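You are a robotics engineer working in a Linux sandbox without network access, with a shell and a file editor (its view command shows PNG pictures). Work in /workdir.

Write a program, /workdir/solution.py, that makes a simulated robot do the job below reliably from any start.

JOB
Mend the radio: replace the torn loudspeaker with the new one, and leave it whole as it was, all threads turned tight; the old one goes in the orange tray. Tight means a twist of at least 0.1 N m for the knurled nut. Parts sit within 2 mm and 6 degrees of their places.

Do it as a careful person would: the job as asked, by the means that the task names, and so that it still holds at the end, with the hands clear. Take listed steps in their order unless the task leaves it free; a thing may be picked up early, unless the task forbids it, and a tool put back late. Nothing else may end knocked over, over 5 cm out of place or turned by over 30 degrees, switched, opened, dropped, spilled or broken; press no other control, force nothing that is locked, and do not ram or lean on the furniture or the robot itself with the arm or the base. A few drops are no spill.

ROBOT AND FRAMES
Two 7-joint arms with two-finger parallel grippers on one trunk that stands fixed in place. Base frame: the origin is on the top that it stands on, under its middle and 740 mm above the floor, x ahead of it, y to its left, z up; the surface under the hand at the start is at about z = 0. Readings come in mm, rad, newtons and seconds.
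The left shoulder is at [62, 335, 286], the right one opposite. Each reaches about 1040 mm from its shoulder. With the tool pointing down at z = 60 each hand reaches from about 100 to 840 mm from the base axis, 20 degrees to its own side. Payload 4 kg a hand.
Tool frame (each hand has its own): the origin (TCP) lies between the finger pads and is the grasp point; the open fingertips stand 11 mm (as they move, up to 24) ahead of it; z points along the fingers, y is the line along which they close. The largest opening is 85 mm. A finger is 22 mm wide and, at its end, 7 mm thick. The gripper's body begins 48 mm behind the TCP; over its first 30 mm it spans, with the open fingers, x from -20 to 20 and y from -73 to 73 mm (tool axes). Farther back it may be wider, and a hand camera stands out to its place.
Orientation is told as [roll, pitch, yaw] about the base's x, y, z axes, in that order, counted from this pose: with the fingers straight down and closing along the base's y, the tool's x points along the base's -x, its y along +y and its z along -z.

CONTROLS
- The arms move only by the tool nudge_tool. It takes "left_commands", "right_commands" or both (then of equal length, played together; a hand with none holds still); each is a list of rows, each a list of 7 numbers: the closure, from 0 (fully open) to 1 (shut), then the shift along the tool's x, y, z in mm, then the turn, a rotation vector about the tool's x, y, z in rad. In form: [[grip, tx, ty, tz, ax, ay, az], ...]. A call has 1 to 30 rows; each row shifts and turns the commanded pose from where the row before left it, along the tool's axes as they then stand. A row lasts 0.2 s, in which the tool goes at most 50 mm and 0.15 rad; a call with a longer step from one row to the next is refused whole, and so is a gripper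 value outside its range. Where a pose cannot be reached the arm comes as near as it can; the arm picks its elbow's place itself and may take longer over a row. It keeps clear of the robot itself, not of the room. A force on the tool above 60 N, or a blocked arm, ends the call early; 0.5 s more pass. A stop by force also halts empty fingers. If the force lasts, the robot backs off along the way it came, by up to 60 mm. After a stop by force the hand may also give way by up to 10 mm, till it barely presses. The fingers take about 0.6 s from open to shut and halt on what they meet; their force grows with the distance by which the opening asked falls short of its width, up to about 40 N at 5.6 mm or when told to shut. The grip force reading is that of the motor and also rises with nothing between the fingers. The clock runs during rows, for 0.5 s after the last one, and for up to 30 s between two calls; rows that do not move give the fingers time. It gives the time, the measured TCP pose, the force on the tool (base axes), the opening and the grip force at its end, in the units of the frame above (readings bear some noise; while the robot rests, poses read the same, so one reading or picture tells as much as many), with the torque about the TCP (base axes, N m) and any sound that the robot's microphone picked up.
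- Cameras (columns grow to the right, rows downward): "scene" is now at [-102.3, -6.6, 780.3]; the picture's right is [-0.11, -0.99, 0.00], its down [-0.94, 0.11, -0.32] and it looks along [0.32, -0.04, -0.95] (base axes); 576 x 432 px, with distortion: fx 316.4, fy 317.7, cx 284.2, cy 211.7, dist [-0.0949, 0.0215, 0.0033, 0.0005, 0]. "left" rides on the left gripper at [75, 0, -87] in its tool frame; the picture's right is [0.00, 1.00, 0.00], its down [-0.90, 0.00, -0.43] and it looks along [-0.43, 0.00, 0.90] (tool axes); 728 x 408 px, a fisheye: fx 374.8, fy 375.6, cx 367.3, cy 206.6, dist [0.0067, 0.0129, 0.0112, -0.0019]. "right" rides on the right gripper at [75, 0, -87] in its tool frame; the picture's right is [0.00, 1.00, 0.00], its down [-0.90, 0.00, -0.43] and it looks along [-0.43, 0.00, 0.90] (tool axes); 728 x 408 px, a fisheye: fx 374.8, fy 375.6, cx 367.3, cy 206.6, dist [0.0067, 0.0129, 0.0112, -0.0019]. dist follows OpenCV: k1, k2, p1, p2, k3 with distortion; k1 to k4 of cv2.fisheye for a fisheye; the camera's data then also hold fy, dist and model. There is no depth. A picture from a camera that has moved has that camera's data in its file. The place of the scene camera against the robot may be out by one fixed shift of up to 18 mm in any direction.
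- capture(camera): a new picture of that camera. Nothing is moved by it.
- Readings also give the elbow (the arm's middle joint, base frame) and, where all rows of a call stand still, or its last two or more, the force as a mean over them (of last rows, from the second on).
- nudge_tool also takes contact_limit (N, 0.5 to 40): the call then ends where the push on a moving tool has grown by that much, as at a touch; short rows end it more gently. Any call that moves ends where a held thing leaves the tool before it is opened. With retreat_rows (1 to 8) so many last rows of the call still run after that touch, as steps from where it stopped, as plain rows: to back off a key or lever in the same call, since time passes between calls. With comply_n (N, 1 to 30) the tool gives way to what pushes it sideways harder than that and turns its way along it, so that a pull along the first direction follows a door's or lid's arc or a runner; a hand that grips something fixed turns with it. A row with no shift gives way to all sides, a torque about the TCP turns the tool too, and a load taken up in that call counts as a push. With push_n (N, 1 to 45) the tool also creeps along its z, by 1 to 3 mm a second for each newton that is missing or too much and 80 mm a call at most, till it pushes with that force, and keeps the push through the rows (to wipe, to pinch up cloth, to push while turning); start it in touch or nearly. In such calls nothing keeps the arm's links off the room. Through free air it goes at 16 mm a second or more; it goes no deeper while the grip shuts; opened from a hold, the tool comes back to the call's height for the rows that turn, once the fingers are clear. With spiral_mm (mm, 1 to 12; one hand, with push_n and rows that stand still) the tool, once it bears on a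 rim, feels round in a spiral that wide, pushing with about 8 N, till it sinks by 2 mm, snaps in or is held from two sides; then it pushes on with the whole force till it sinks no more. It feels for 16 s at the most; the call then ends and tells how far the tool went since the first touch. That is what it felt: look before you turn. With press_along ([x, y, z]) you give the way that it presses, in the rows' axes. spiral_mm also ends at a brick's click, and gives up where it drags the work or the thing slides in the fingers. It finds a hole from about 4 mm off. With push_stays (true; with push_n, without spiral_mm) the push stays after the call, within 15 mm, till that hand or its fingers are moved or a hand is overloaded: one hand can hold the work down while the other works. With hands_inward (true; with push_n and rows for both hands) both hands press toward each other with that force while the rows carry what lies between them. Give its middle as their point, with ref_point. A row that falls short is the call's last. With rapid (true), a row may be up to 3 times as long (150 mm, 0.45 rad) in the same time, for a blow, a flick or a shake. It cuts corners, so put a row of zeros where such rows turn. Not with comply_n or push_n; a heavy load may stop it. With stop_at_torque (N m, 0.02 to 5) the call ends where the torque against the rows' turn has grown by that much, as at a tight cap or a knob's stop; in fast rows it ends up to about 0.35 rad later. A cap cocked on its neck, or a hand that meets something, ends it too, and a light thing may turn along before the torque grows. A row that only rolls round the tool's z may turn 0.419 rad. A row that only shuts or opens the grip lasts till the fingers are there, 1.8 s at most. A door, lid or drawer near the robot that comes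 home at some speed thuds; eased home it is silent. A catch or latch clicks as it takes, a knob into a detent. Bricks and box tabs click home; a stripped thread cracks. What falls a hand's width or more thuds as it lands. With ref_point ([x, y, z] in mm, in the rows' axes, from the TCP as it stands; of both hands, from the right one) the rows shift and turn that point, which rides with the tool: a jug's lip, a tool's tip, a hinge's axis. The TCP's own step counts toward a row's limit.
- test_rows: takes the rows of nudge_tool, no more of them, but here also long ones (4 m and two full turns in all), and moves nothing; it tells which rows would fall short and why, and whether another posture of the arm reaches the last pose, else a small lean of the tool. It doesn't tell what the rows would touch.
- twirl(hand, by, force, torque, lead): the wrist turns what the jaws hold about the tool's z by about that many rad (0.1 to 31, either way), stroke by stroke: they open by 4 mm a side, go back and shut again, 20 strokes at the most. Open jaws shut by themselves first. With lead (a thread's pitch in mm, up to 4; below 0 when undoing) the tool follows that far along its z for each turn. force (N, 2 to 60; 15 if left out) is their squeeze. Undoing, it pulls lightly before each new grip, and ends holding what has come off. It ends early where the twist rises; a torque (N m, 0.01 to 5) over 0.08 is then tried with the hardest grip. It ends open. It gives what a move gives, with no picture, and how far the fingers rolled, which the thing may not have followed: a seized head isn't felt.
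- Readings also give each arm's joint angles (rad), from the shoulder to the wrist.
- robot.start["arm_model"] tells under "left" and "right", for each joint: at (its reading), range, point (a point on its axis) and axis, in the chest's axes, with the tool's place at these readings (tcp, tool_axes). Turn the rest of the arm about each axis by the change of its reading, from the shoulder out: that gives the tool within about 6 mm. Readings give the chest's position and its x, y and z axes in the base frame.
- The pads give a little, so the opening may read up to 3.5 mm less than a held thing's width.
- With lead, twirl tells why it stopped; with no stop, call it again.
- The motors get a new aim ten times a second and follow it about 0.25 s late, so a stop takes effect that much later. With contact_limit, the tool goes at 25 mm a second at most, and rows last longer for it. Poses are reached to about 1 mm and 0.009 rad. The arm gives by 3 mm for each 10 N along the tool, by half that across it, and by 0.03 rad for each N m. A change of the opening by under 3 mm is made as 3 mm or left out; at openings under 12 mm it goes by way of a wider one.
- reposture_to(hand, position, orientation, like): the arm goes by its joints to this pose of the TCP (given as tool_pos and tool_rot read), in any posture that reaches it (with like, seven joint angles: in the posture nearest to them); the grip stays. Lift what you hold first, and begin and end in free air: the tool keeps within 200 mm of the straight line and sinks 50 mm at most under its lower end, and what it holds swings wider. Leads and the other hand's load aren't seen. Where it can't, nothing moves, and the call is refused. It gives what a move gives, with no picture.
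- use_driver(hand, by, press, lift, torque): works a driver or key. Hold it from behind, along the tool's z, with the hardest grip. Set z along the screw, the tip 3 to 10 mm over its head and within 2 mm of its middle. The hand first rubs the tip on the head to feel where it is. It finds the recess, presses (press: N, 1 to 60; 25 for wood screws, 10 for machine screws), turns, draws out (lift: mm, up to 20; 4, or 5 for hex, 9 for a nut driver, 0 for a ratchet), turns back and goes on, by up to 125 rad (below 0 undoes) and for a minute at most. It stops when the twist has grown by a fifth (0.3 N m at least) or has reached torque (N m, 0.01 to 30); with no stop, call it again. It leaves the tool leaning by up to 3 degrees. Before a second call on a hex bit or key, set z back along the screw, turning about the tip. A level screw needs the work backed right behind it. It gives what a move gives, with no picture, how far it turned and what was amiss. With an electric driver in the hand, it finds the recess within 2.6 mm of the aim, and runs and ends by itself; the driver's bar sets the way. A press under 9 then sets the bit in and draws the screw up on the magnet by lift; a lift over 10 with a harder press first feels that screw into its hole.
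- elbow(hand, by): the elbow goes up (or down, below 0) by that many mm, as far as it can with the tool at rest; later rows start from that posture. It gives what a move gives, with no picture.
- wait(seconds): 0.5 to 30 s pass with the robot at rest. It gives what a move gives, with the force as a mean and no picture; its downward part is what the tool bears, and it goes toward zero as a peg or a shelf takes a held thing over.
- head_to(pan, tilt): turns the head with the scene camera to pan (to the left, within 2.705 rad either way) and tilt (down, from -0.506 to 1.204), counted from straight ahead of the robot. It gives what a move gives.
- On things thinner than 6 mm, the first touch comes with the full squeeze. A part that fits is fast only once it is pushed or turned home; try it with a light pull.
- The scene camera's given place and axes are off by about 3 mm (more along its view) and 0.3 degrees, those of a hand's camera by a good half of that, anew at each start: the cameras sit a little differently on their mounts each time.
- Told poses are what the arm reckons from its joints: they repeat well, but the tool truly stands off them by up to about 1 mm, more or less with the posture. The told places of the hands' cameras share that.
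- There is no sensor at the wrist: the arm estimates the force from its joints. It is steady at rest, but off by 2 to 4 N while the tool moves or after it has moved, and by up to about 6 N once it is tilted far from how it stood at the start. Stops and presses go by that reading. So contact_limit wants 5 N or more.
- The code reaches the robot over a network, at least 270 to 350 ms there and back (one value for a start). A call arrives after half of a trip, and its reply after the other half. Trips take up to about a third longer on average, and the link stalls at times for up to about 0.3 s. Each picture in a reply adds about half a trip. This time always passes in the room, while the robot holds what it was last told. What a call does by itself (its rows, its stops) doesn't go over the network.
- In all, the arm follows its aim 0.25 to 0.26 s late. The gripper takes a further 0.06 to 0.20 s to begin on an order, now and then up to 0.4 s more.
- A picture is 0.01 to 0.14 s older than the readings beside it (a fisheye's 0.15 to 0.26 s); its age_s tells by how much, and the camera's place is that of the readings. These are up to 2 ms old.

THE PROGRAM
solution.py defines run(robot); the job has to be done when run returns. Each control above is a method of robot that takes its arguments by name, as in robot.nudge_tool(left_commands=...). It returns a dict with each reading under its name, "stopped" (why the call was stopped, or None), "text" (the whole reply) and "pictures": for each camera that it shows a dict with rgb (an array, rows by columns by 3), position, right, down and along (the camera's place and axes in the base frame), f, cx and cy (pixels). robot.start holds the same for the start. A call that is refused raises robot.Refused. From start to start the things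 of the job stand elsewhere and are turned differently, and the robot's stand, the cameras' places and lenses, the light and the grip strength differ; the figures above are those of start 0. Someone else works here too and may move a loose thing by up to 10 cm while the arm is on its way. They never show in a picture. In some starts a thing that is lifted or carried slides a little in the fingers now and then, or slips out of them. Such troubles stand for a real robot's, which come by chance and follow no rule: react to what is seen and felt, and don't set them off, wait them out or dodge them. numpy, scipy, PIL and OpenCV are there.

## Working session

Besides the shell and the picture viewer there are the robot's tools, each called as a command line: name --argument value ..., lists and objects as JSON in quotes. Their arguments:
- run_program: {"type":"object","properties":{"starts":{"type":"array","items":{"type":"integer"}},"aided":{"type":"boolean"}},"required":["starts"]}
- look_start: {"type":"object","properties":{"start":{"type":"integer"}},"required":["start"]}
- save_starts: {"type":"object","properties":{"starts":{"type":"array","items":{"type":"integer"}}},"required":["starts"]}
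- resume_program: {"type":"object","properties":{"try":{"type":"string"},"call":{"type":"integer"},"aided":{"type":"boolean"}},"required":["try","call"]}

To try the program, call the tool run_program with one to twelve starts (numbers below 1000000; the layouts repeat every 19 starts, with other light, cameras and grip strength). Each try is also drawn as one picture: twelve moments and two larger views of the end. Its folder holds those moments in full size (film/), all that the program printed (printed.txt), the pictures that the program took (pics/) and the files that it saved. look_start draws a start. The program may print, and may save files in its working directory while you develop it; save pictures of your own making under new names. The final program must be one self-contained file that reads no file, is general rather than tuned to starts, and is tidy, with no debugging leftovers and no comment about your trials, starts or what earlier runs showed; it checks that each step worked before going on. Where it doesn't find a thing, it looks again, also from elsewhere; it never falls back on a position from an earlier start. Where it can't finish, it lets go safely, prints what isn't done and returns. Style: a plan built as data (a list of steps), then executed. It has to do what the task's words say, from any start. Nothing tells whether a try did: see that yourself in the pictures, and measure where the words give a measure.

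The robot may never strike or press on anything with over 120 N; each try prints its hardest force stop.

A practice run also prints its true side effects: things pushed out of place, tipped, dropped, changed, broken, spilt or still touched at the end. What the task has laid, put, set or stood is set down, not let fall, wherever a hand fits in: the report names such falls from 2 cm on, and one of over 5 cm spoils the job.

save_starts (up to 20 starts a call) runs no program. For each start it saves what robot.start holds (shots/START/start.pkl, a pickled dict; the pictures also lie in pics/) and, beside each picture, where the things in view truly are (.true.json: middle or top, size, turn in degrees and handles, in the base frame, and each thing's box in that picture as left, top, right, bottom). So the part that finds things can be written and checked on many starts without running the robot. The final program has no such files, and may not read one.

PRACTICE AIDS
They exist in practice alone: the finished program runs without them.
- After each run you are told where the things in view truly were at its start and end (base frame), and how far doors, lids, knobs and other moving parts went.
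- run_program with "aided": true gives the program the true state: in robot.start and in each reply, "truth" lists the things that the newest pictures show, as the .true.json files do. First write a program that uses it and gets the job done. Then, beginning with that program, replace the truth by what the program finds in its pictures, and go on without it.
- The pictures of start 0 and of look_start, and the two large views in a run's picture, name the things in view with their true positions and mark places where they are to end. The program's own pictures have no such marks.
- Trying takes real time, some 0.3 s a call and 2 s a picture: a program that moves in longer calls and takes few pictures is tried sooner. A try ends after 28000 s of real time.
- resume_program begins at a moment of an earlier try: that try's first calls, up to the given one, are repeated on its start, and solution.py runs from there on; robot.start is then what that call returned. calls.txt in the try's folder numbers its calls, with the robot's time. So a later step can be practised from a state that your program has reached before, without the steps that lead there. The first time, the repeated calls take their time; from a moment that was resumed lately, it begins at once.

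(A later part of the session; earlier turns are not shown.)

View /workdir/runs/042_start115/film.png

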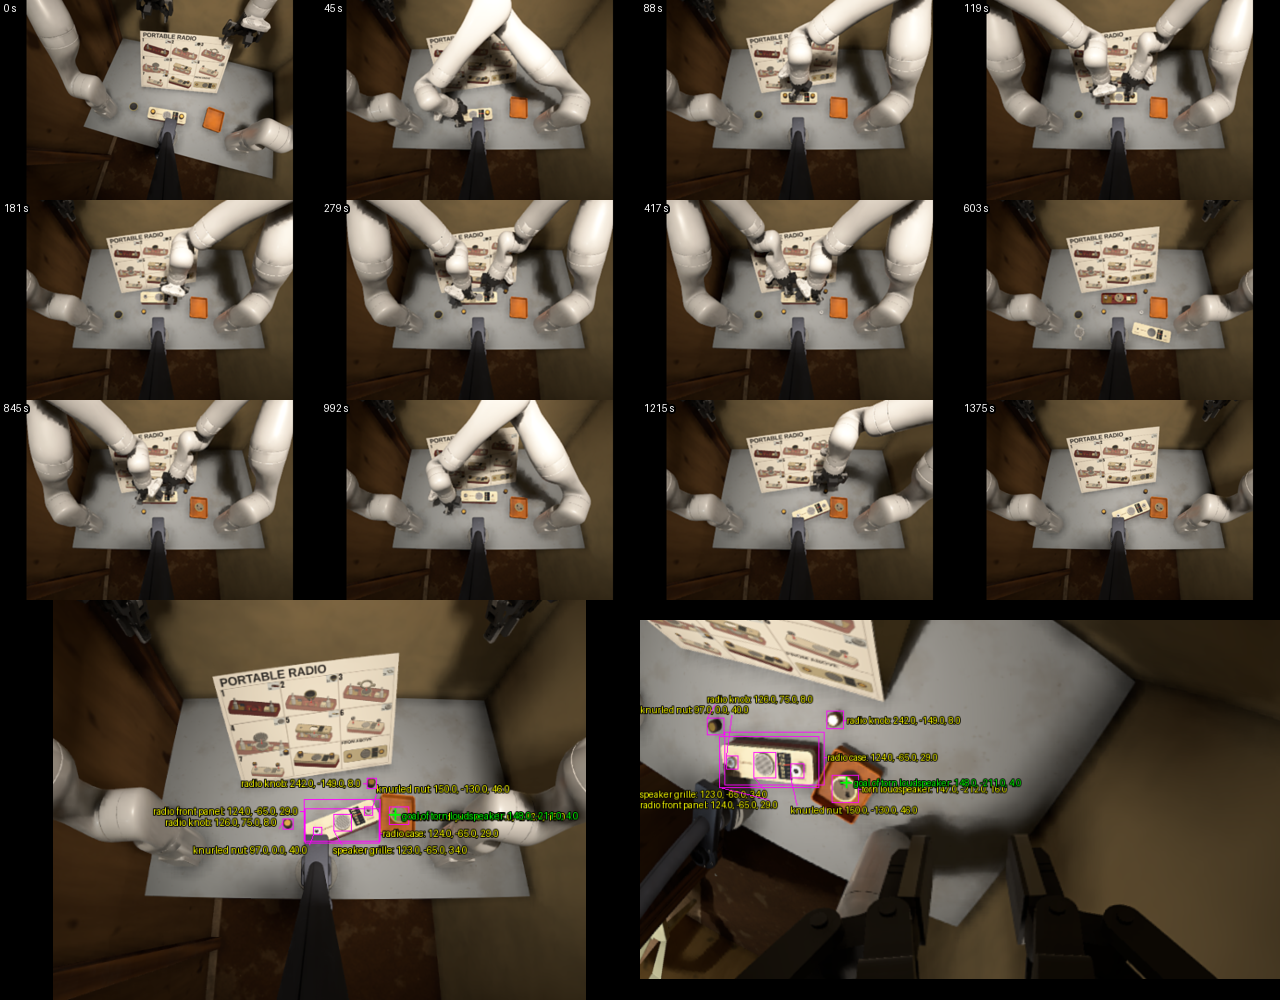

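View /workdir/runs/042_start117/film.png

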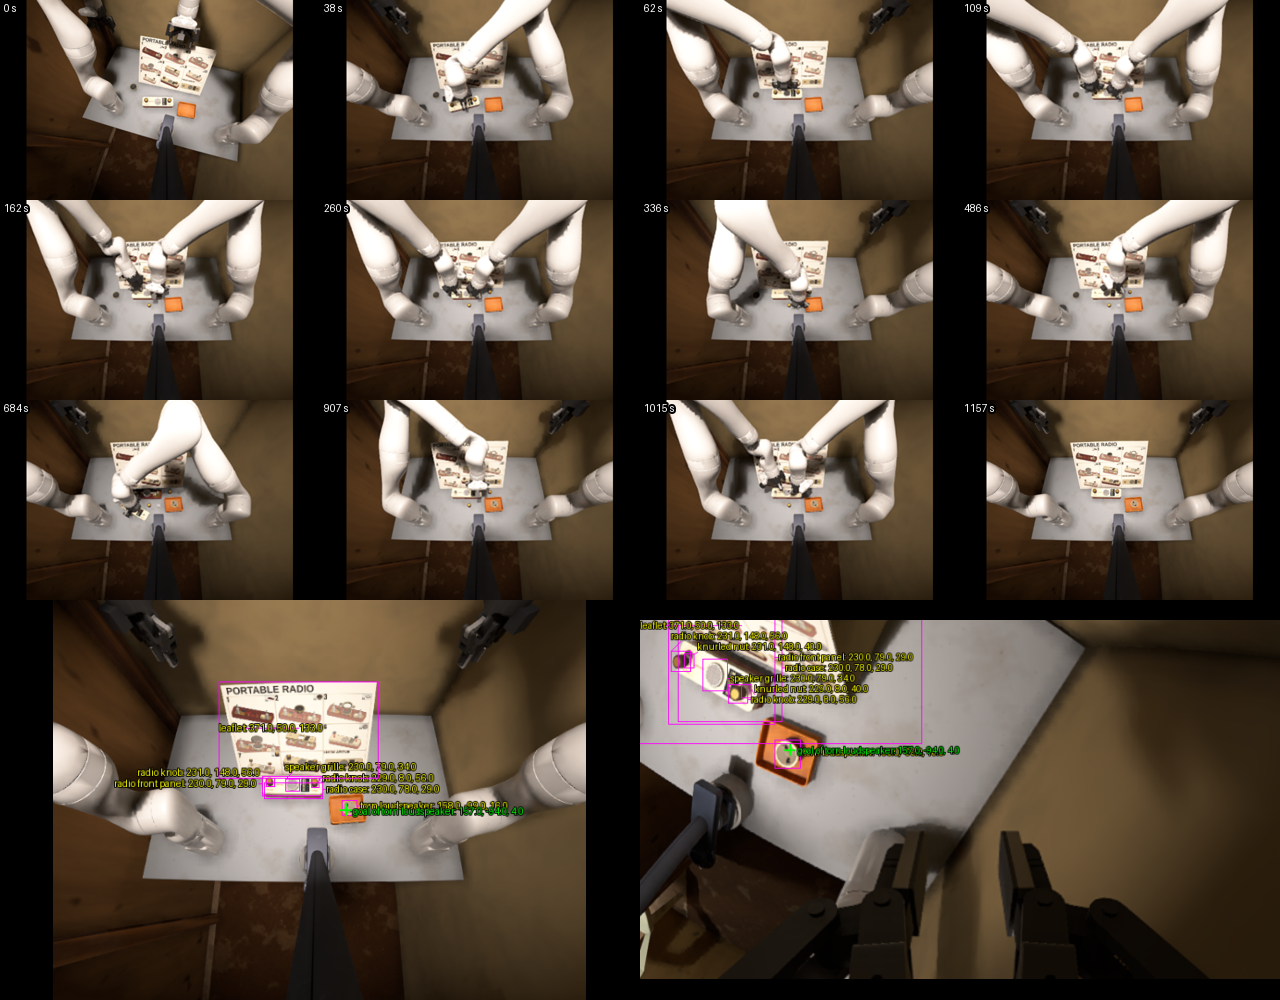

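```bash
cd /workdir; wc -l src/*; cat src/h_job.py
```

```text
   158 src/a_kin.py
    92 src/b_body.py
   227 src/c_shapes.py
   283 src/d_vision.py
   261 src/e_world.py
   456 src/f_plan.py
   155 src/g_rig.py
   755 src/h_job.py
  2387 total


# ---------------------------------------------------------------- moving and looking

FAINT = 0.36         # the least score of a sighting that bears out what is expected
NEARLY = 7.0         # mm by which a thing may be off without the hand's way being planned anew
STRAY = 120.0        # mm by which a thing may have been moved or have rolled away
FOOTING = 7.0        # mm by which a thing that has slid in the fingers may touch down early
TABLE_MIDDLE = np.array([130.0, 0.0, 0.0, 0.0])


class Worker:
    """Moves the hands among the things, and keeps track of where these are."""

    def __init__(self, robot):
        self.rig = Rig(robot)
        self.planner = Planner(self.rig.arms)
        self.world = World({}, frozenset([PANEL, RING, OLD_SPEAKER, *KNOBS.values(), *NUTS.values()]))
        self.lost = set()      # the things that are not where they were thought to be
        self.looks_left = 20   # at how many more places the hands will search for lost parts

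    def try_travel(self, hand, goal, then=()):
        """Go to the goal if there is a free way, with the elbow lifted if need be; tells whether there was."""
        space = Space(self.world, self.rig.stance(OTHER[hand]))
        way = route(self.rig.stance(hand), goal, space, then, 0.6 * JOINT_ROOM)
        if not way and self.rig.lift_elbow(hand):
            way = route(self.rig.stance(hand), goal, space, then, 0.6 * JOINT_ROOM)
        if way:
            self.rig.move(hand, way[0])
        return bool(way)

    def travel(self, hand, goal, opening=None, then=()):
        if opening is not None:
            self.rig.openings[hand] = opening
        if not self.try_travel(hand, goal, then):
            raise Trouble(f"the {hand} hand finds no free way")

    def retire(self, hand):
        """Bring the hand up into free air, and from there by the joints to its rest."""
        rig, rest = self.rig, self.planner.rests[hand]
        if np.abs(rig.pose(hand) - rest.pose).max() < 3 and np.abs(rig.joints(hand) - rest.joints).max() < 0.4:
            return
        rig.openings[hand] = REST_OPENING
        space = Space(self.world, rig.stance(OTHER[hand]))
        way = way_to_swing(rig.stance(hand), rest, space)
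        if not way and rig.lift_elbow(hand):
            way = way_to_swing(rig.stance(hand), rest, space)
        if not way:
            raise Trouble(f"the {hand} hand finds no way to its rest")
        rig.move(hand, way)
        rig.reposture(hand, rest)

    def alone(self, hand, goal, opening, then=()):
        """Bring the empty hand to the goal with the other hand out of the way."""
        self.retire(OTHER[hand])
        self.rig.openings[hand] = opening
        if not self.try_travel(hand, goal, then):
            self.retire(hand)
            self.travel(hand, goal, opening, then)

    def unobstructed(self, view, thing, place):
        """The view without what is known to be something else than the thing at that place."""
        hulls = self.world.lifting(thing).hulls([self.world.bearer(place)])
        hulls += [corners(solids_of(hold.thing, hold.place(self.rig.pose(hand)))[0])
                  for hand, hold in self.rig.holds.items() if hold]
        return view.hiding(hulls=hulls)

    def sight(self, view, thing, place):
        """Where the picture shows the thing, if it does; a faint match counts only right at the expected place."""
        view, faint = self.unobstructed(view, thing, place), None
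        for reach, twist, in_view in ((9.0, 0.1, 0.2), (30.0, 0.3, 0.35), (STRAY, math.pi, 0.5)):
            sighting = view.best_match(thing, self.world.outline(thing), place, reach, twist)
            expected = apart(thing, place, sighting.place) < 4.5 and sighting.seen > 0.2
            if sighting.score > thing.sure and (sighting.seen > in_view or expected):
                return sighting.place
            if sighting.score > FAINT and expected:
                faint = sighting.place
        return faint

    def see(self, view, thing):
        """Correct the thing's place from the picture; tells by how much, or None if it doesn't show."""
        before = self.world.place(thing)
        place = self.sight(view, thing, before)
        if place is None:
            self.lost.add(thing.kind)
            return None
        self.lost.discard(thing.kind)
        self.world = self.world.setting(thing, place)
        return apart(thing, before, place)

    def look(self, hand, thing, view=None):
        """See the thing, or the radio that it sits in, from where the hand is, else from higher up and turned."""
        thing = RADIO if thing in self.world.fitted else thing
        start = self.rig.pose(hand)
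        change = self.see(view or self.rig.view(hand), thing)
        for rise, turn in ((45, 0), (90, 1.3), (90, -1.3)):
            if change is None and self.try_travel(hand, start + (0, 0, rise, turn, 0, 0)):
                change = self.see(self.rig.view(hand), thing)
        if change is None:
            raise Trouble(f"the {thing.name} is not to be seen where it was")
        if change < NEARLY and self.rig.pose(hand)[2] > start[2] + 10:
            self.travel(hand, start)
        return change

    def take_stock(self, view, site):
        """Check on the things that someone may have moved to the site; tells whether any had been moved."""
        own, before = site.hold.thing, self.world
        shares = {thing: self.unobstructed(view, thing, place).fit(before.outline(thing), place).seen
                  for thing, place in before.unbooked().lifting(own).places.items()
                  if thing is not LEAFLET and thing.kind not in self.lost and before.bearer(place) is None
                  and math.dist(place[:2], site.low[:2]) < STRAY + (thing.length + own.length) / 2}
        for thing in sorted(shares, key=shares.get, reverse=True):
            known = before.places[thing]
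            place = self.sight(view, thing, known)
            if place is None and shares[thing] > 0.8 and math.dist(known[:2], view.origin[:2]) < 0.8 * view.origin[2]:
                self.lost.add(thing.kind)
            elif place is not None and apart(thing, place, known) > (3 if thing is TRAY else 2) * NEARLY:
                self.world = self.world.setting(thing, place)
        return self.world is not before

    def views(self, xy, count, handy=None):
        """Pictures of that point from up to so many sides."""
        for hand, pose in self.planner.viewpoints(self.world, xy, handy)[:count]:
            with contextlib.suppress(Trouble):
                self.alone(hand, pose, LOOK_OPENING)
                yield self.rig.view(hand)

    def see_again(self, thing):
        """Find the radio or the tray round its last known place; tells whether it shows there."""
        return any(self.see(view, thing) is not None for view in self.views(self.world.places[thing][:2], 4))

    def suspect(self, part, place, thorough):
        """The likeliest attitude of the part round that place, where it may lie propped up if the look is thorough."""
        hulls = self.world.lookalikes(part)
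        views = [view.hiding(hulls=hulls) for view in self.views(place[:2], 3 if thorough else 2)]
        near_radio = math.dist(place[:2], self.world.places[RADIO][:2]) < STRAY + RADIO.length / 2
        levels = (0.0, CASE_TOP, PANEL_TOP) if near_radio else (0.0,)
        found = list(attitudes(views, rests_of(part), [place + (0, 0, z, 0) for z in levels], STRAY, math.pi))
        if thorough:
            found += attitudes(views, slants_of(part), [place, place + (0, 0, CASE_TOP, 0)], 0.6 * STRAY,
                               0.6 if part is PANEL else math.pi)
        best = max(found, key=score, default=None)
        if not best or best.score < FAINT:
            return None
        views = [view.hiding(hulls=hulls) for view in self.views(best.waist[:2], 3)]
        return fit_freely(views, form_of(part), best)

    def search(self, part):
        """Look for the part round its last known place and then all over the table."""
        last = self.world.place(self.world.shape(part)) * (1, 1, 0, 1)
        table = [np.array([x, y, 0, last[3]]) for x in np.linspace(*self.world.span, 5)[1::2]
                 for y in (-255, -85, 85, 255)]
        suspects = []
        for place in [last, *sorted(table, key=lambda place: math.dist(place, last))][:self.looks_left]:
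            self.looks_left -= 1
            suspects += filter(None, [self.suspect(part, place, place is last)])
            if suspects and suspects[-1].score > part.sure:
                break
        best = max(suspects, key=score, default=None)
        if best and best.score > FAINT:
            self.world = self.world.finding(part, best, last[3])
        else:
            print(f"The {part.name} is nowhere to be seen.")
            self.world = self.world.setting(part, last)

    def find_lost(self):
        for thing in sorted(self.lost, key=lambda thing: -thing.length):
            if thing in (RADIO, TRAY) and not self.see_again(thing):
                self.survey([thing])
                self.see_again(thing)
            elif thing.seat and self.world.shape(thing) in self.world.unbooked().places:
                self.search(thing)
            self.lost.discard(thing)

    def table_span(self, view, leaflet):
        """From which x to which the table reaches: from its open edge to the leaflet."""
        x, y = np.mgrid[-200:600:5.0, -250:250:5.0]
        grid = np.dstack([x, y, 0 * x])
        clear = view.shows(grid)
        table = clear & (view.sample(view.tinted(-0.12, 0.06).rgb, grid)[..., 0] > 150)
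        xs = grid[table.sum(1) > np.maximum(0.3 * clear.sum(1), 8), 0, 0]
        if not len(xs):
            raise Trouble("the table is not to be seen")
        return (xs.min() + 6, leaflet[0] + 40) if leaflet[0] > 0 else (leaflet[0] - 40, xs.max() - 6)

    def survey(self, things):
        """Find these things with the scene camera, turning the head for those that don't show."""
        for hand in HANDS:
            self.retire(hand)
        wanted = list(things)
        for pan in (0.0, 0.5, -0.5):
            self.rig.turn_head(pan)
            view = self.rig.view("scene")
            if LEAFLET not in self.world.places:
                leaflet = max((view.best_match(LEAFLET, LEAFLET.outline, np.array([x, 0, 0, yaw]), 220, 0.52)
                               for x, yaw in ((330, -math.pi / 2), (-150, math.pi / 2))),
                              key=lambda sighting: sighting.score * sighting.seen)
                if leaflet.score < 0.2:
                    continue
                span = self.table_span(view, leaflet.place)
                self.world = replace(self.world.setting(LEAFLET, leaflet.place), span=span)
            for thing in list(wanted):
                others = view.hiding(hulls=self.world.hulls(wanted))
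                sighting = others.best_match(thing, self.world.outline(thing), TABLE_MIDDLE, 340, math.pi)
                if sighting.score > (0.35 if thing.tint else 0.5) and sighting.seen > 0.4:
                    self.world = self.world.setting(thing, sighting.place)
                    wanted.remove(thing)
            if not wanted:
                return
        raise Trouble(f"the {wanted[0].name} is nowhere to be seen")

    # ------------------------------------------------------------ handling

    def grasp(self, hand, hold, yaw, place):
        """Go down round the thing at that place and shut the fingers on it."""
        rig, thing = self.rig, hold.thing
        low = hold.pose(place, yaw)
        flush = not (hold.tilt or thing.askew) and place[2] + thing.bite < self.world.lifting(thing).floor(place) - 0.5
        if thing.askew:
            self.lost.add(thing.kind)
        if (rig.descend(hand, low, 3.0 * flush) or 0) > (4.5 if flush or thing.askew else 2.0):
            raise Trouble(f"the fingers met something on their way round the {thing.name}")
        if flush:
            rig.openings[hand] = 0.0
            rig.push(hand, 4.0)
        rig.jaws(hand, 0.0)
        if abs(rig.width(hand) - thing.width) > (thing.play if thing.askew else 1.5):
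            self.lost.add(thing.kind)
            raise Trouble(f"the fingers missed the {thing.name}")
        offset = in_frame_of(rig.pose(hand), place) * (1, 0, 1)
        return replace(hold, offset=offset, turn=hold.turn if thing.period else rig.pose(hand)[3] - place[3])

    def lift(self, hand, hold, z):
        """Raise the gripped thing, which has to come freely."""
        before, low = self.world, self.rig.pose(hand)
        slow = hold.thing.entry - hold.place(low)[2] if before.bearer(hold.place(low)) is RADIO else 0.0
        self.rig.holds[hand], self.world = hold, self.world.lifting(hold.thing)
        if not self.rig.draw_up(hand, z, max(slow, 4.0)):
            self.rig.holds[hand], self.world = None, before
            self.rig.move(hand, [low])
            raise Trouble(f"the {hold.thing.name} does not come free")
        self.rig.holds[hand] = hold.righted()

    def as_planned(self, pick):
        """Whether the thing under the hand, and those round it, are where they were thought to be."""
        thing, view = pick.hold.thing, self.rig.view(pick.hand)
        in_place = self.look(pick.hand, thing, view) < NEARLY
        return in_place and (thing in self.world.fitted or not self.take_stock(view, pick))

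    def fetch(self, thing, plan):
        """Take the thing as plan() says, which is asked again if the thing has moved; gives the site for leaving it."""
        for _ in range(5):
            carry = plan()
            if not carry:
                if thing.seat and thing not in self.world.fitted:
                    self.world = self.world.setting(tilted(thing.kind, thing.frame), self.world.place(thing))
                raise Trouble(f"no hand can carry the {thing.name} from where it is")
            pick, drop = carry
            if thing.length > 50 and self.world.bearer(drop.hold.place(drop.low)) is None and any(
                    self.take_stock(view, drop) for view in self.views(drop.low[:2], 1, pick.hand)):
                continue
            self.alone(pick.hand, pick.high, thing.width + thing.gape, [pick.low])
            if thing.askew or self.as_planned(pick):
                place, yaw = self.world.place(thing), pick.low[3]
                yaw += wrap(place[3] + pick.hold.turn - yaw) if thing.period else 0
                self.lift(pick.hand, self.grasp(pick.hand, pick.hold, yaw, place), pick.lifted[2])
                return drop
        raise Trouble(f"the {thing.name} does not stay in one place")

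    def fetch_for(self, thing, target, hands=HANDS):
        """Take the thing so that it can go to target(), by way of the table if need be; gives the hand."""
< truncated lines 282-458 >
...         self.alone(hand, pose, LOOK_OPENING)
            view = self.rig.view(hand)
            if self.see(view, RADIO) is None:
                raise Trouble("the radio is not to be seen where it was")
            sighting = view.fit(outline, self.world.places[RADIO], give=7.0)
            shots.append((view, axes_of(self.rig.pose(hand)), sighting.place))
        z = np.mean([place[2] for _, _, place in shots])
        seen = np.array([view.fit(outline, (*place[:2], z, place[3])).place for view, _, place in shots])
        effect = np.vstack([np.c_[np.eye(2), -axes[:2, :2]] for _, axes, _ in shots])
        solution = np.linalg.lstsq(effect, seen[:, :2].ravel(), rcond=None)[0]
        if np.abs(effect @ solution - seen[:, :2].ravel()).max() > 1.5:
            raise Trouble("the views of the radio do not agree")
        self.rig.shifts[hand] = np.array([*solution[2:], z])
        self.world = self.world.setting(RADIO, (*solution[:2], 0.0, seen[:, 3].mean()))

    def ready_speaker(self):
        """Bring the new loudspeaker to where a hand can take it straight into the radio."""
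        holds, seat = holds_for(NEW_SPEAKER), self.world.seat(NEW_SPEAKER)
        if not self.planner.carry_to(self.world, holds, seat):
            drop = self.fetch(NEW_SPEAKER, lambda: self.planner.relay(self.world, holds, seat))
            self.stow(drop.hand, drop.low)

    def station(self, end):
        station = next(self.planner.stations(self.world, end), None)
        if not station:
            raise Trouble(f"the hands cannot both come to the {SHAFTS[end]} shaft")
        return station

    def man(self, part, share):
        """Bring one hand over the part's shaft, that far through its sweep, and hold the radio down with the other."""
        rig, hold = self.rig, Hold.meant(part)
        for _ in range(4):
            station, seat = self.station(part.end), self.world.seat(part)
            low = hold.pose(seat, np.interp(share, (0, 1), station.yaws))
            self.alone(station.hand, raised(low, hover_rise(self.world, seat)), part.width + part.gape,
                       [low, *(hold.pose(seat, yaw) for yaw in station.yaws)])
            if self.look(station.hand, RADIO) < 4:
                break
        else:
            raise Trouble("the radio does not stay in one place")
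        holder = OTHER[station.hand]
        self.travel(holder, backed(station.press, PRESS_RISE), 0.0, [station.press])
        touch = rig.descend(holder, station.press, 6.0)
        if touch is None or touch > 3.5:
            raise Trouble("the holding hand did not find the panel")
        rig.play(holder, [raised(rig.pose(holder), -6.5)])
        return station.hand, low[3], station.yaws[1] - station.yaws[0]

    def stop_holding(self, hand):
        self.rig.rise(hand, self.rig.pose(hand)[2] + PRESS_RISE + 6)
        self.retire(hand)

    def pull_off(self, knob):
        if knob in self.world.fitted:
            hand, yaw, _ = self.man(knob, 0.5)
            seat, z = self.world.seat(knob), self.rig.pose(hand)[2]
            self.lift(hand, self.grasp(hand, Hold.meant(knob), yaw, seat), z)
            self.stop_holding(OTHER[hand])
            self.stow(hand, seat)

    def go_round(self, hand, nut, yaw, z):
        """Put the open fingers round the nut that stands at height z, right about its shaft."""
        low = Hold.meant(nut).pose(np.r_[self.world.seat(nut)[:2], z, 0.0], yaw)
        self.rig.openings[hand] = NUT_OPENING
        if (self.rig.descend(hand, low) or 0) > 2:
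            raise Trouble(f"the fingers met something on their way round the {nut.name}")
        self.rig.move(hand, [low])

    def wind(self, hand, nut, sweep, goal, press=0.0):
        """Turn the nut till it is undone by that many turns, in strokes: grip, turn, let go, turn back."""
        ajar, before = closure(NUT_OPENING), self.rig.pose(hand)
        down, up = ([[grip, 0, 0, way * press, 0, 0, 0]] * bool(press) for grip, way in ((1, 1), (ajar, -1)))
        stroke = [[1, 0, 0, 0, 0, 0, 0], *down, *roll(1, sweep), [ajar, 0, 0, 0, 0, 0, 0], *up, *roll(ajar, -sweep)]
        while (count := min(math.ceil((self.turns[nut] - goal) * 2 * math.pi / sweep), 30 // len(stroke))) > 0:
            if self.rig.send(hand, stroke * count) or abs(self.rig.pose(hand)[3] - before[3]) > 0.1:
                raise Trouble(f"the hand was stopped while turning the {nut.name}")
            self.turns[nut] -= count * sweep / (2 * math.pi)

    def unscrew(self, nut):
        if nut in self.world.fitted:
            hand, yaw, sweep = self.man(nut, 0.0)
            seat, z = self.world.seat(nut), self.rig.pose(hand)[2]
            self.go_round(hand, nut, yaw, PANEL_TOP)
            self.turns[nut] = min(self.turns[nut], NUT_TURNS - 1)
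            self.wind(hand, nut, -sweep, NUT_TURNS + 1.2)
            self.rig.rise(hand, self.rig.pose(hand)[2] + THREAD_TOP - PANEL_TOP + 1)
            self.lift(hand, self.grasp(hand, Hold.meant(nut), yaw, self.world.landing(nut)), z)
            self.stop_holding(OTHER[hand])
            self.stow(hand, seat)

    def take_out(self, part):
        """Lay a large part aside, clearing the spot that is booked for it if there is no other."""
        if part in self.world.fitted:
            if part in self.world.places and not self.planner.carry_aside(self.world, holds_for(part)):
                spot = solids_of(part, self.world.places[part])
                for thing, place in self.world.unbooked().places.items():
                    if thing.seat and gap_to_boxes(np.array([[[*place[:3], thing.length / 2]]]), spot)[0] < 18:
                        self.put_aside(thing)
            self.put_aside(part)

    def tray_floor(self):
        return self.world.places[TRAY] + (0, 0, TRAY_FLOOR, 0)

    def discard(self, speaker):
        if self.world.discarded():
            return
        hand = self.fetch_for(self.world.shape(speaker), self.tray_floor)
        for _ in range(3):
            self.bring_over(hand, self.tray_floor())
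            if self.look(hand, TRAY) < NEARLY:
                return self.set_down(hand, self.tray_floor())
        raise Trouble("the tray does not stay in one place")

    def check_hold(self, hand, view):
        """Measure how the thing sits in the hand."""
        hold, pose = self.rig.holds[hand], self.rig.pose(hand)
        thing, meant = hold.thing, hold.place(pose)
        sighting = view.best_match(thing, thing.outline, meant, 6.0, 0.05)
        if sighting.score < FAINT or apart(thing, meant, sighting.place) > (5 if thing.period else 3.5):
            raise Trouble(f"the {thing.name} has shifted in the fingers")
        self.rig.holds[hand] = hold.seen(sighting.place, pose)

    def put_in(self, part):
        if part in self.world.fitted:
            return
        if part is RING and RING not in self.world.places:
            self.put_in(BARE_RING)
            return self.put_in(GRILLE)
        rig = self.rig

        def seat():
            return self.world.landing(part)

        hands = HANDS
        if part is PANEL:
            carry = self.planner.carry_to(self.world, holds_for(part), seat())
            if carry:
                self.alone(carry[1].hand, carry[1].high, part.width + part.gape)
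                self.look(carry[1].hand, RADIO)
                hands = [carry[1].hand]
        hand = self.fetch_for(part, seat, hands)
        for _ in range(3):
            site = self.bring_over(hand, seat())
            view = rig.view(hand)
            self.check_hold(hand, view)
            if part is not PANEL and self.look(hand, RADIO, view) > NEARLY:
                continue
            if self.insert(hand, seat()):
                rig.let_go(hand)
                self.world = self.world.fitting(part)
                rig.rise(hand, site.high[2])
                return
            rig.rise(hand, site.high[2])
        raise Trouble(f"the {part.name} does not go into its seat")

    def insert(self, hand, seat):
        """Lower the held part into its seat; tells whether it went home."""
        rig, hold = self.rig, self.rig.holds[hand]
        part, start = hold.thing, rig.pose(hand)
        low = hold.pose(seat, start[3] + (wrap(seat[3] + hold.turn - start[3]) if part.keyed else 0))
        depth = part.entry - seat[2] + 3
        rig.move(hand, [at_height(low, start[2])])
        if rig.descend(hand, raised(low, depth)) is not None:
            return False
        touch = rig.descend(hand, low, 6.5, depth)
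        if touch is None or touch > part.proud:
            return False
        if part in KNOBS.values():
            for force in (20.0, 30.0):
                rig.push(hand, force, 6)
                if rig.heard("snap"):
                    return True
            return False
        return True

    def slips(self, hand, nut, angle):
        """One stroke in which the fingers' width tells whether they ride over the corners of a tight nut."""
        rig, widths, ajar = self.rig, [], closure(NUT_OPENING)
        for rows in ([[1, 0, 0, 0, 0, 0, 0], *roll(1, angle - 0.6)], *[roll(1, 0.2)] * 3):
            rig.send(hand, rows)
            widths.append(rig.width(hand))
        rig.send(hand, [[ajar, 0, 0, 0, 0, 0, 0], *roll(ajar, -angle)])
        if min(widths) < nut.width - 3:
            raise Trouble(f"the fingers have lost the {nut.name}")
        return max(widths) - min(widths) > 1.0

    def tighten(self, nut):
        rig = self.rig
        hand, yaw, sweep = self.man(nut, 1.0)
        z = rig.pose(hand)[2]
        self.go_round(hand, nut, yaw, PANEL_TOP)
        self.turns[nut] = min(self.turns[nut], NUT_TURNS)
        self.wind(hand, nut, sweep, NUT_TURNS - 2, press=0.8)
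        self.wind(hand, nut, sweep, 0.0)
        slipped = 0
        for _ in range(16):
            slipped = slipped + 1 if self.slips(hand, nut, math.pi / 2) else 0
            if slipped == 2:
                break
        top = Hold.meant(nut).pose(self.world.seat(nut), yaw) + (0, 0, nut.height - nut.bite, 0, 0, 0)
        rig.rise(hand, top[2] + 9)
        rig.jaws(hand, 12.0)
        touch = rig.descend(hand, top, 4.0, 9.0)
        down = touch is not None and touch < 2
        rig.rise(hand, z)
        self.stop_holding(OTHER[hand])
        if slipped < 2 or not down:
            self.turns[nut] = 0.0 if down else 3.0
            raise Trouble(f"the {nut.name} is not tight on the panel")

    def restore_radio(self):
        """Put the radio back where it stood, or as near to that as it can be set down."""
        self.bench = None
        here = self.world.places[RADIO]
        if self.home is not None and apart(RADIO, here, self.home) > 15:
            away = (here - self.home) * (1, 1, 0, 0) / max(math.dist(here[:2], self.home[:2]), 30.0)
            places = [self.home + away * short for short in (0, 10, 20, 30)]
            self.move_radio(next((place for place in places
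                                  if self.planner.carry_to(self.world, holds_for(RADIO), place)), self.home))

    def finish(self):
        for hand in HANDS:
            self.retire(hand)

    def set_right(self, stray):
        """Deal with a part that lies askew, or where it doesn't belong."""
        world, planner, holds = self.world, self.planner, holds_for(stray)
        if stray.kind is OLD_SPEAKER and planner.carry_to(world, holds, self.tray_floor()):
            return self.discard(OLD_SPEAKER)
        low_plate = stray.kind in (BARE_RING, PANEL) and world.places[stray][2] < 6
        if low_plate and (abs(stray.frame[2, 1]) > 0.35 or not planner.carry_aside(world, holds)):
            drag = planner.drag(world, stray)
            if drag:
                return self.pull_clear(stray, *drag)
        return self.put_aside(stray)

    def recover(self, trouble):
        """Come out of a mishap to a known state: hands empty and at rest, and all things found."""
        for thing in trouble.things if isinstance(trouble, Slipped) else ():
            self.world = self.world.setting(thing, trouble.place * (1, 1, 0, 1))
            self.lost.add(thing)
        self.let_go_safely()
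        for _ in range(7):
            self.find_lost()
            if not self.world.strays():
                break
            self.set_right(self.world.strays()[0])
        else:
            raise Trouble("the fallen parts cannot be set right")
        if self.bench is not None and apart(RADIO, self.bench, self.world.places[RADIO]) > 20:
            self.make_room()

    def let_go_safely(self):
        for hand in HANDS:
            self.back_out(hand)
        for hand in sorted(HANDS, key=lambda hand: bool(self.rig.holds[hand])):
            if self.rig.holds[hand]:
                self.stow(hand, self.rig.pose(hand))
            self.retire(hand)


# ---------------------------------------------------------------- the plan

PLAN = [
    ("move the arms out of the way", Mender.clear_arms),
    ("find the radio, the tray and the new loudspeaker", Mender.find_things),
    ("set the radio where both hands can work on it", Mender.make_room),
    *[(f"true up the {hand} hand's camera", Mender.calibrate, hand) for hand in HANDS],
    ("bring the new loudspeaker within reach", Mender.ready_speaker),
    *[(f"pull off the {knob.name}", Mender.pull_off, knob) for knob in KNOBS.values()],
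    *[(f"unscrew the {nut.name}", Mender.unscrew, nut) for nut in NUTS.values()],
    ("lift off the front panel", Mender.take_out, PANEL),
    ("lift out the clamp ring with the grille", Mender.take_out, RING),
    ("lay the torn loudspeaker in the tray", Mender.discard, OLD_SPEAKER),
    ("seat the new loudspeaker", Mender.put_in, NEW_SPEAKER),
    ("put back the clamp ring with the grille", Mender.put_in, RING),
    ("put back the front panel", Mender.put_in, PANEL),
    *[step for nut in NUTS.values() for step in ((f"set the {nut.name} on its shaft", Mender.put_in, nut),
                                                 (f"turn the {nut.name} tight", Mender.tighten, nut))],
    *[(f"press on the {knob.name}", Mender.put_in, knob) for knob in KNOBS.values()],
    ("put the radio back in its place", Mender.restore_radio),
    ("take the hands clear", Mender.finish),
]
ATTEMPTS = 7


def carry_out(mender, robot, words, action, *things):
    trouble = None
    for _ in range(ATTEMPTS):
        try:
            if trouble or mender.lost:
                mender.recover(trouble)
            action(mender, *things)
            return True
        except (Trouble, robot.Refused) as error:
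            print(f"While trying to {words}: {error}.")
            trouble = error
    return False


def run(robot):
    mender = Mender(robot)
    for number, step in enumerate(PLAN):
        if not carry_out(mender, robot, *step):
            carry_out(mender, robot, "let go safely", Mender.let_go_safely)
            print("Not done: " + "; ".join(words for words, *_ in PLAN[number:]) + ".")
            return
    print("The radio is mended, and the torn loudspeaker is in the tray.")
```

```bash
cd /workdir; cat src/g_rig.py
```

```text
# ---------------------------------------------------------------- the robot

class Slipped(Trouble):
    """Things have left the hand that held them."""

    def __init__(self, things, place):
        super().__init__(f"the {things[0].name} slipped out of the fingers")
        self.things, self.place = things, place


def closure(opening):
    return float(np.clip(1 - opening / 85.0, 0, 1))


class Rig:
    """The robot with its latest readings, what its hands hold, and how its cameras are off their places."""

    def __init__(self, robot):
        self.robot, self.reading = robot, robot.start
        chest = np.array(robot.start["chest position"], float)
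        self.arms = {hand: Arm(hand, robot.start["arm_model"][hand], chest) for hand in HANDS}
        self.openings = {hand: self.width(hand) for hand in HANDS}
        self.holds = dict.fromkeys(HANDS)
        self.shifts = {camera: np.zeros(3) for camera in (*HANDS, "scene")}

    def width(self, hand):
        return self.reading[f"{hand}_grip_width"]

    def lift_force(self, hand):
        return self.reading[f"{hand}_wrist_force"][2]

    def joints(self, hand):
        return np.array(self.reading[f"{hand}_joint angles"], float)

    def heard(self, sound):
        return any(line.startswith("heard") and sound in line for line in self.reading["text"].splitlines())

    def pose(self, hand):
        axes = Rotation.from_euler("xyz", self.reading[f"{hand}_tool_rot"]).as_matrix() @ DOWN
        pose = pose_from(self.reading[f"{hand}_tool_pos"], axes)
        about = self.arms[hand].middle_yaw(pose) - SIDE[hand] * self.joints(hand)[6]
        pose[3] = about + wrap(pose[3] - about)
        return pose

    def stance(self, hand):
        hold = self.holds[hand]
        body = (np.vstack([hand_spheres(self.width(hand)), hold.spheres()]) if hold
                else hand_spheres(self.openings[hand]))
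        return Stance(self.arms[hand], self.pose(hand), self.joints(hand), body)

    def send(self, hand, rows, **options):
        """Play the rows; tells whether they were stopped."""
        for i in range(0, len(rows), 30):
            before = self.pose(hand)
            self.reading = self.robot.nudge_tool(**{f"{hand}_commands": rows[i:i + 30]}, **options)
            self.check_grip(hand, before)
            if self.reading["stopped"]:
                return True
        return False

    def check_grip(self, hand, before):
        """Tell if what the hand held has left it; when the ring goes, the grille may stay between the fingers."""
        hold = self.holds[hand]
        if not hold or self.width(hand) > hold.thing.width - hold.thing.play:
            return
        if hold.thing.kind is RING and self.width(hand) > GRILLE.width:
            self.holds[hand] = replace(hold, thing=GRILLE, offset=hold.offset + (0, 0, GRILLE.seat - RING.seat))
            raise Slipped([BARE_RING], hold.place((before + self.pose(hand)) / 2))
        self.holds[hand] = None
        things = [BARE_RING, GRILLE] if hold.thing.kind is RING else [hold.thing.kind]
        raise Slipped(things, hold.place(self.pose(hand)))

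    def play(self, hand, poses, **options):
        poses = np.vstack([self.pose(hand), poses])
        axes, grip = axes_of(poses), closure(self.openings[hand])
        shifts = np.einsum("nji,nj->ni", axes[:-1], np.diff(poses[:, :3], axis=0))
        turns = Rotation.from_matrix(axes[:-1].transpose(0, 2, 1) @ axes[1:]).as_rotvec()
        return self.send(hand, [[grip, *row] for row in np.c_[shifts, turns].tolist()], **options)

    def move(self, hand, corners, leeway=4.0):
        """Go along straight legs through free air, halting at each corner; a small miss is made up for."""
        for _ in range(3):
            legs = along(self.pose(hand), corners, 25 if self.holds[hand] else 40, 0.14)
            stopped = self.play(hand, np.vstack([part for leg in legs for part in (leg, leg[-1:])][:-1]))
            off, askew = np.linalg.norm((self.pose(hand) - corners[-1]).reshape(2, 3), axis=1)
            if stopped or off > 20 or askew > 0.2:
                break
            if off < leeway and askew < 0.06:
                return
            corners = corners[-1:]
        raise Trouble(f"the {hand} hand did not get where it was sent")

    def rise(self, hand, z):
        """Draw the hand back along its tool to that height."""
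        pose = self.pose(hand)
        self.move(hand, [backed(pose, z - pose[2])], leeway=15.0)

    def descend(self, hand, goal, beyond=0.0, slow=4.0):
        """Line the tool up with the goal and go down along it to there and beyond, the last stretch slowly.

        Gives how far above the goal the hand touched, or None. A touch that comes early is tried again."""
        for _ in range(3):
            start = self.pose(hand)
            above, near = backed(goal, start[2] - goal[2]), backed(goal, min(slow, start[2] - goal[2]))
            poses = [*along(start, [above, near], 4.5, 0.05), between(near, backed(goal, -beyond), 2.0, 0.05)]
            if not self.play(hand, np.vstack(poses), contact_limit=6.0):
                return None
            if not goal[2] + 2.0 < self.pose(hand)[2] < start[2] - 0.7:
                break
        return self.pose(hand)[2] - goal[2]

    def draw_up(self, hand, z, slow):
        """Rise to that height, the first stretch slowly; tells whether nothing held the hand back."""
        start = self.pose(hand)
        near, top = backed(start, min(slow, z - start[2])), backed(start, z - start[2])
        poses = np.vstack([between(start, near, 2.5, 0.05), between(near, top, 5.0, 0.05)])
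        return not self.play(hand, poses, contact_limit=16.0) and self.lift_force(hand) > -11

    def push(self, hand, force, rows=4):
        self.send(hand, [[closure(self.openings[hand]), 0, 0, 0, 0, 0, 0]] * rows, push_n=force)

    def jaws(self, hand, opening):
        self.openings[hand] = opening
        self.send(hand, [[closure(opening), 0, 0, 0, 0, 0, 0]])

    def let_go(self, hand):
        hold, self.holds[hand] = self.holds[hand], None
        width, gape = (hold.thing.width, hold.thing.gape) if hold else (0.0, Thing.gape)
        self.jaws(hand, max(self.width(hand), width) + gape)

    def reposture(self, hand, stance):
        self.reading = self.robot.reposture_to(hand=hand, position=stance.pose[:3].tolist(),
                                               orientation=[0.0, 0.0, float(wrap(stance.pose[3]))],
                                               like=stance.joints.tolist())

    def lift_elbow(self, hand):
        """Bring back up an elbow that has swung out to a side; tells whether it had."""
        swung = abs(self.joints(hand)[2]) > 0.5
        if swung:
            self.reading = self.robot.elbow(hand=hand, by=150)
        return swung

    def turn_head(self, pan):
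        self.reading = self.robot.head_to(pan=pan, tilt=1.204)

    def view(self, camera):
        """A new picture, blind where the robot is in it."""
        shift = self.shifts[camera] if camera == "scene" else axes_of(self.pose(camera)) @ self.shifts[camera]
        view = View(self.robot.capture(camera=camera)["pictures"][camera], shift)
        arms = [replace(self.stance(hand), body=hand_spheres(self.width(hand))).spheres() for hand in HANDS]
        held = [corners(solids_of(hold.thing, hold.place(self.pose(hand)))[0])
                for hand, hold in self.holds.items() if hold and hand != camera]
        return view.hiding(np.vstack([*arms, MAST[:-1]]), [corners(solid) for solid in STAND] + held)
```

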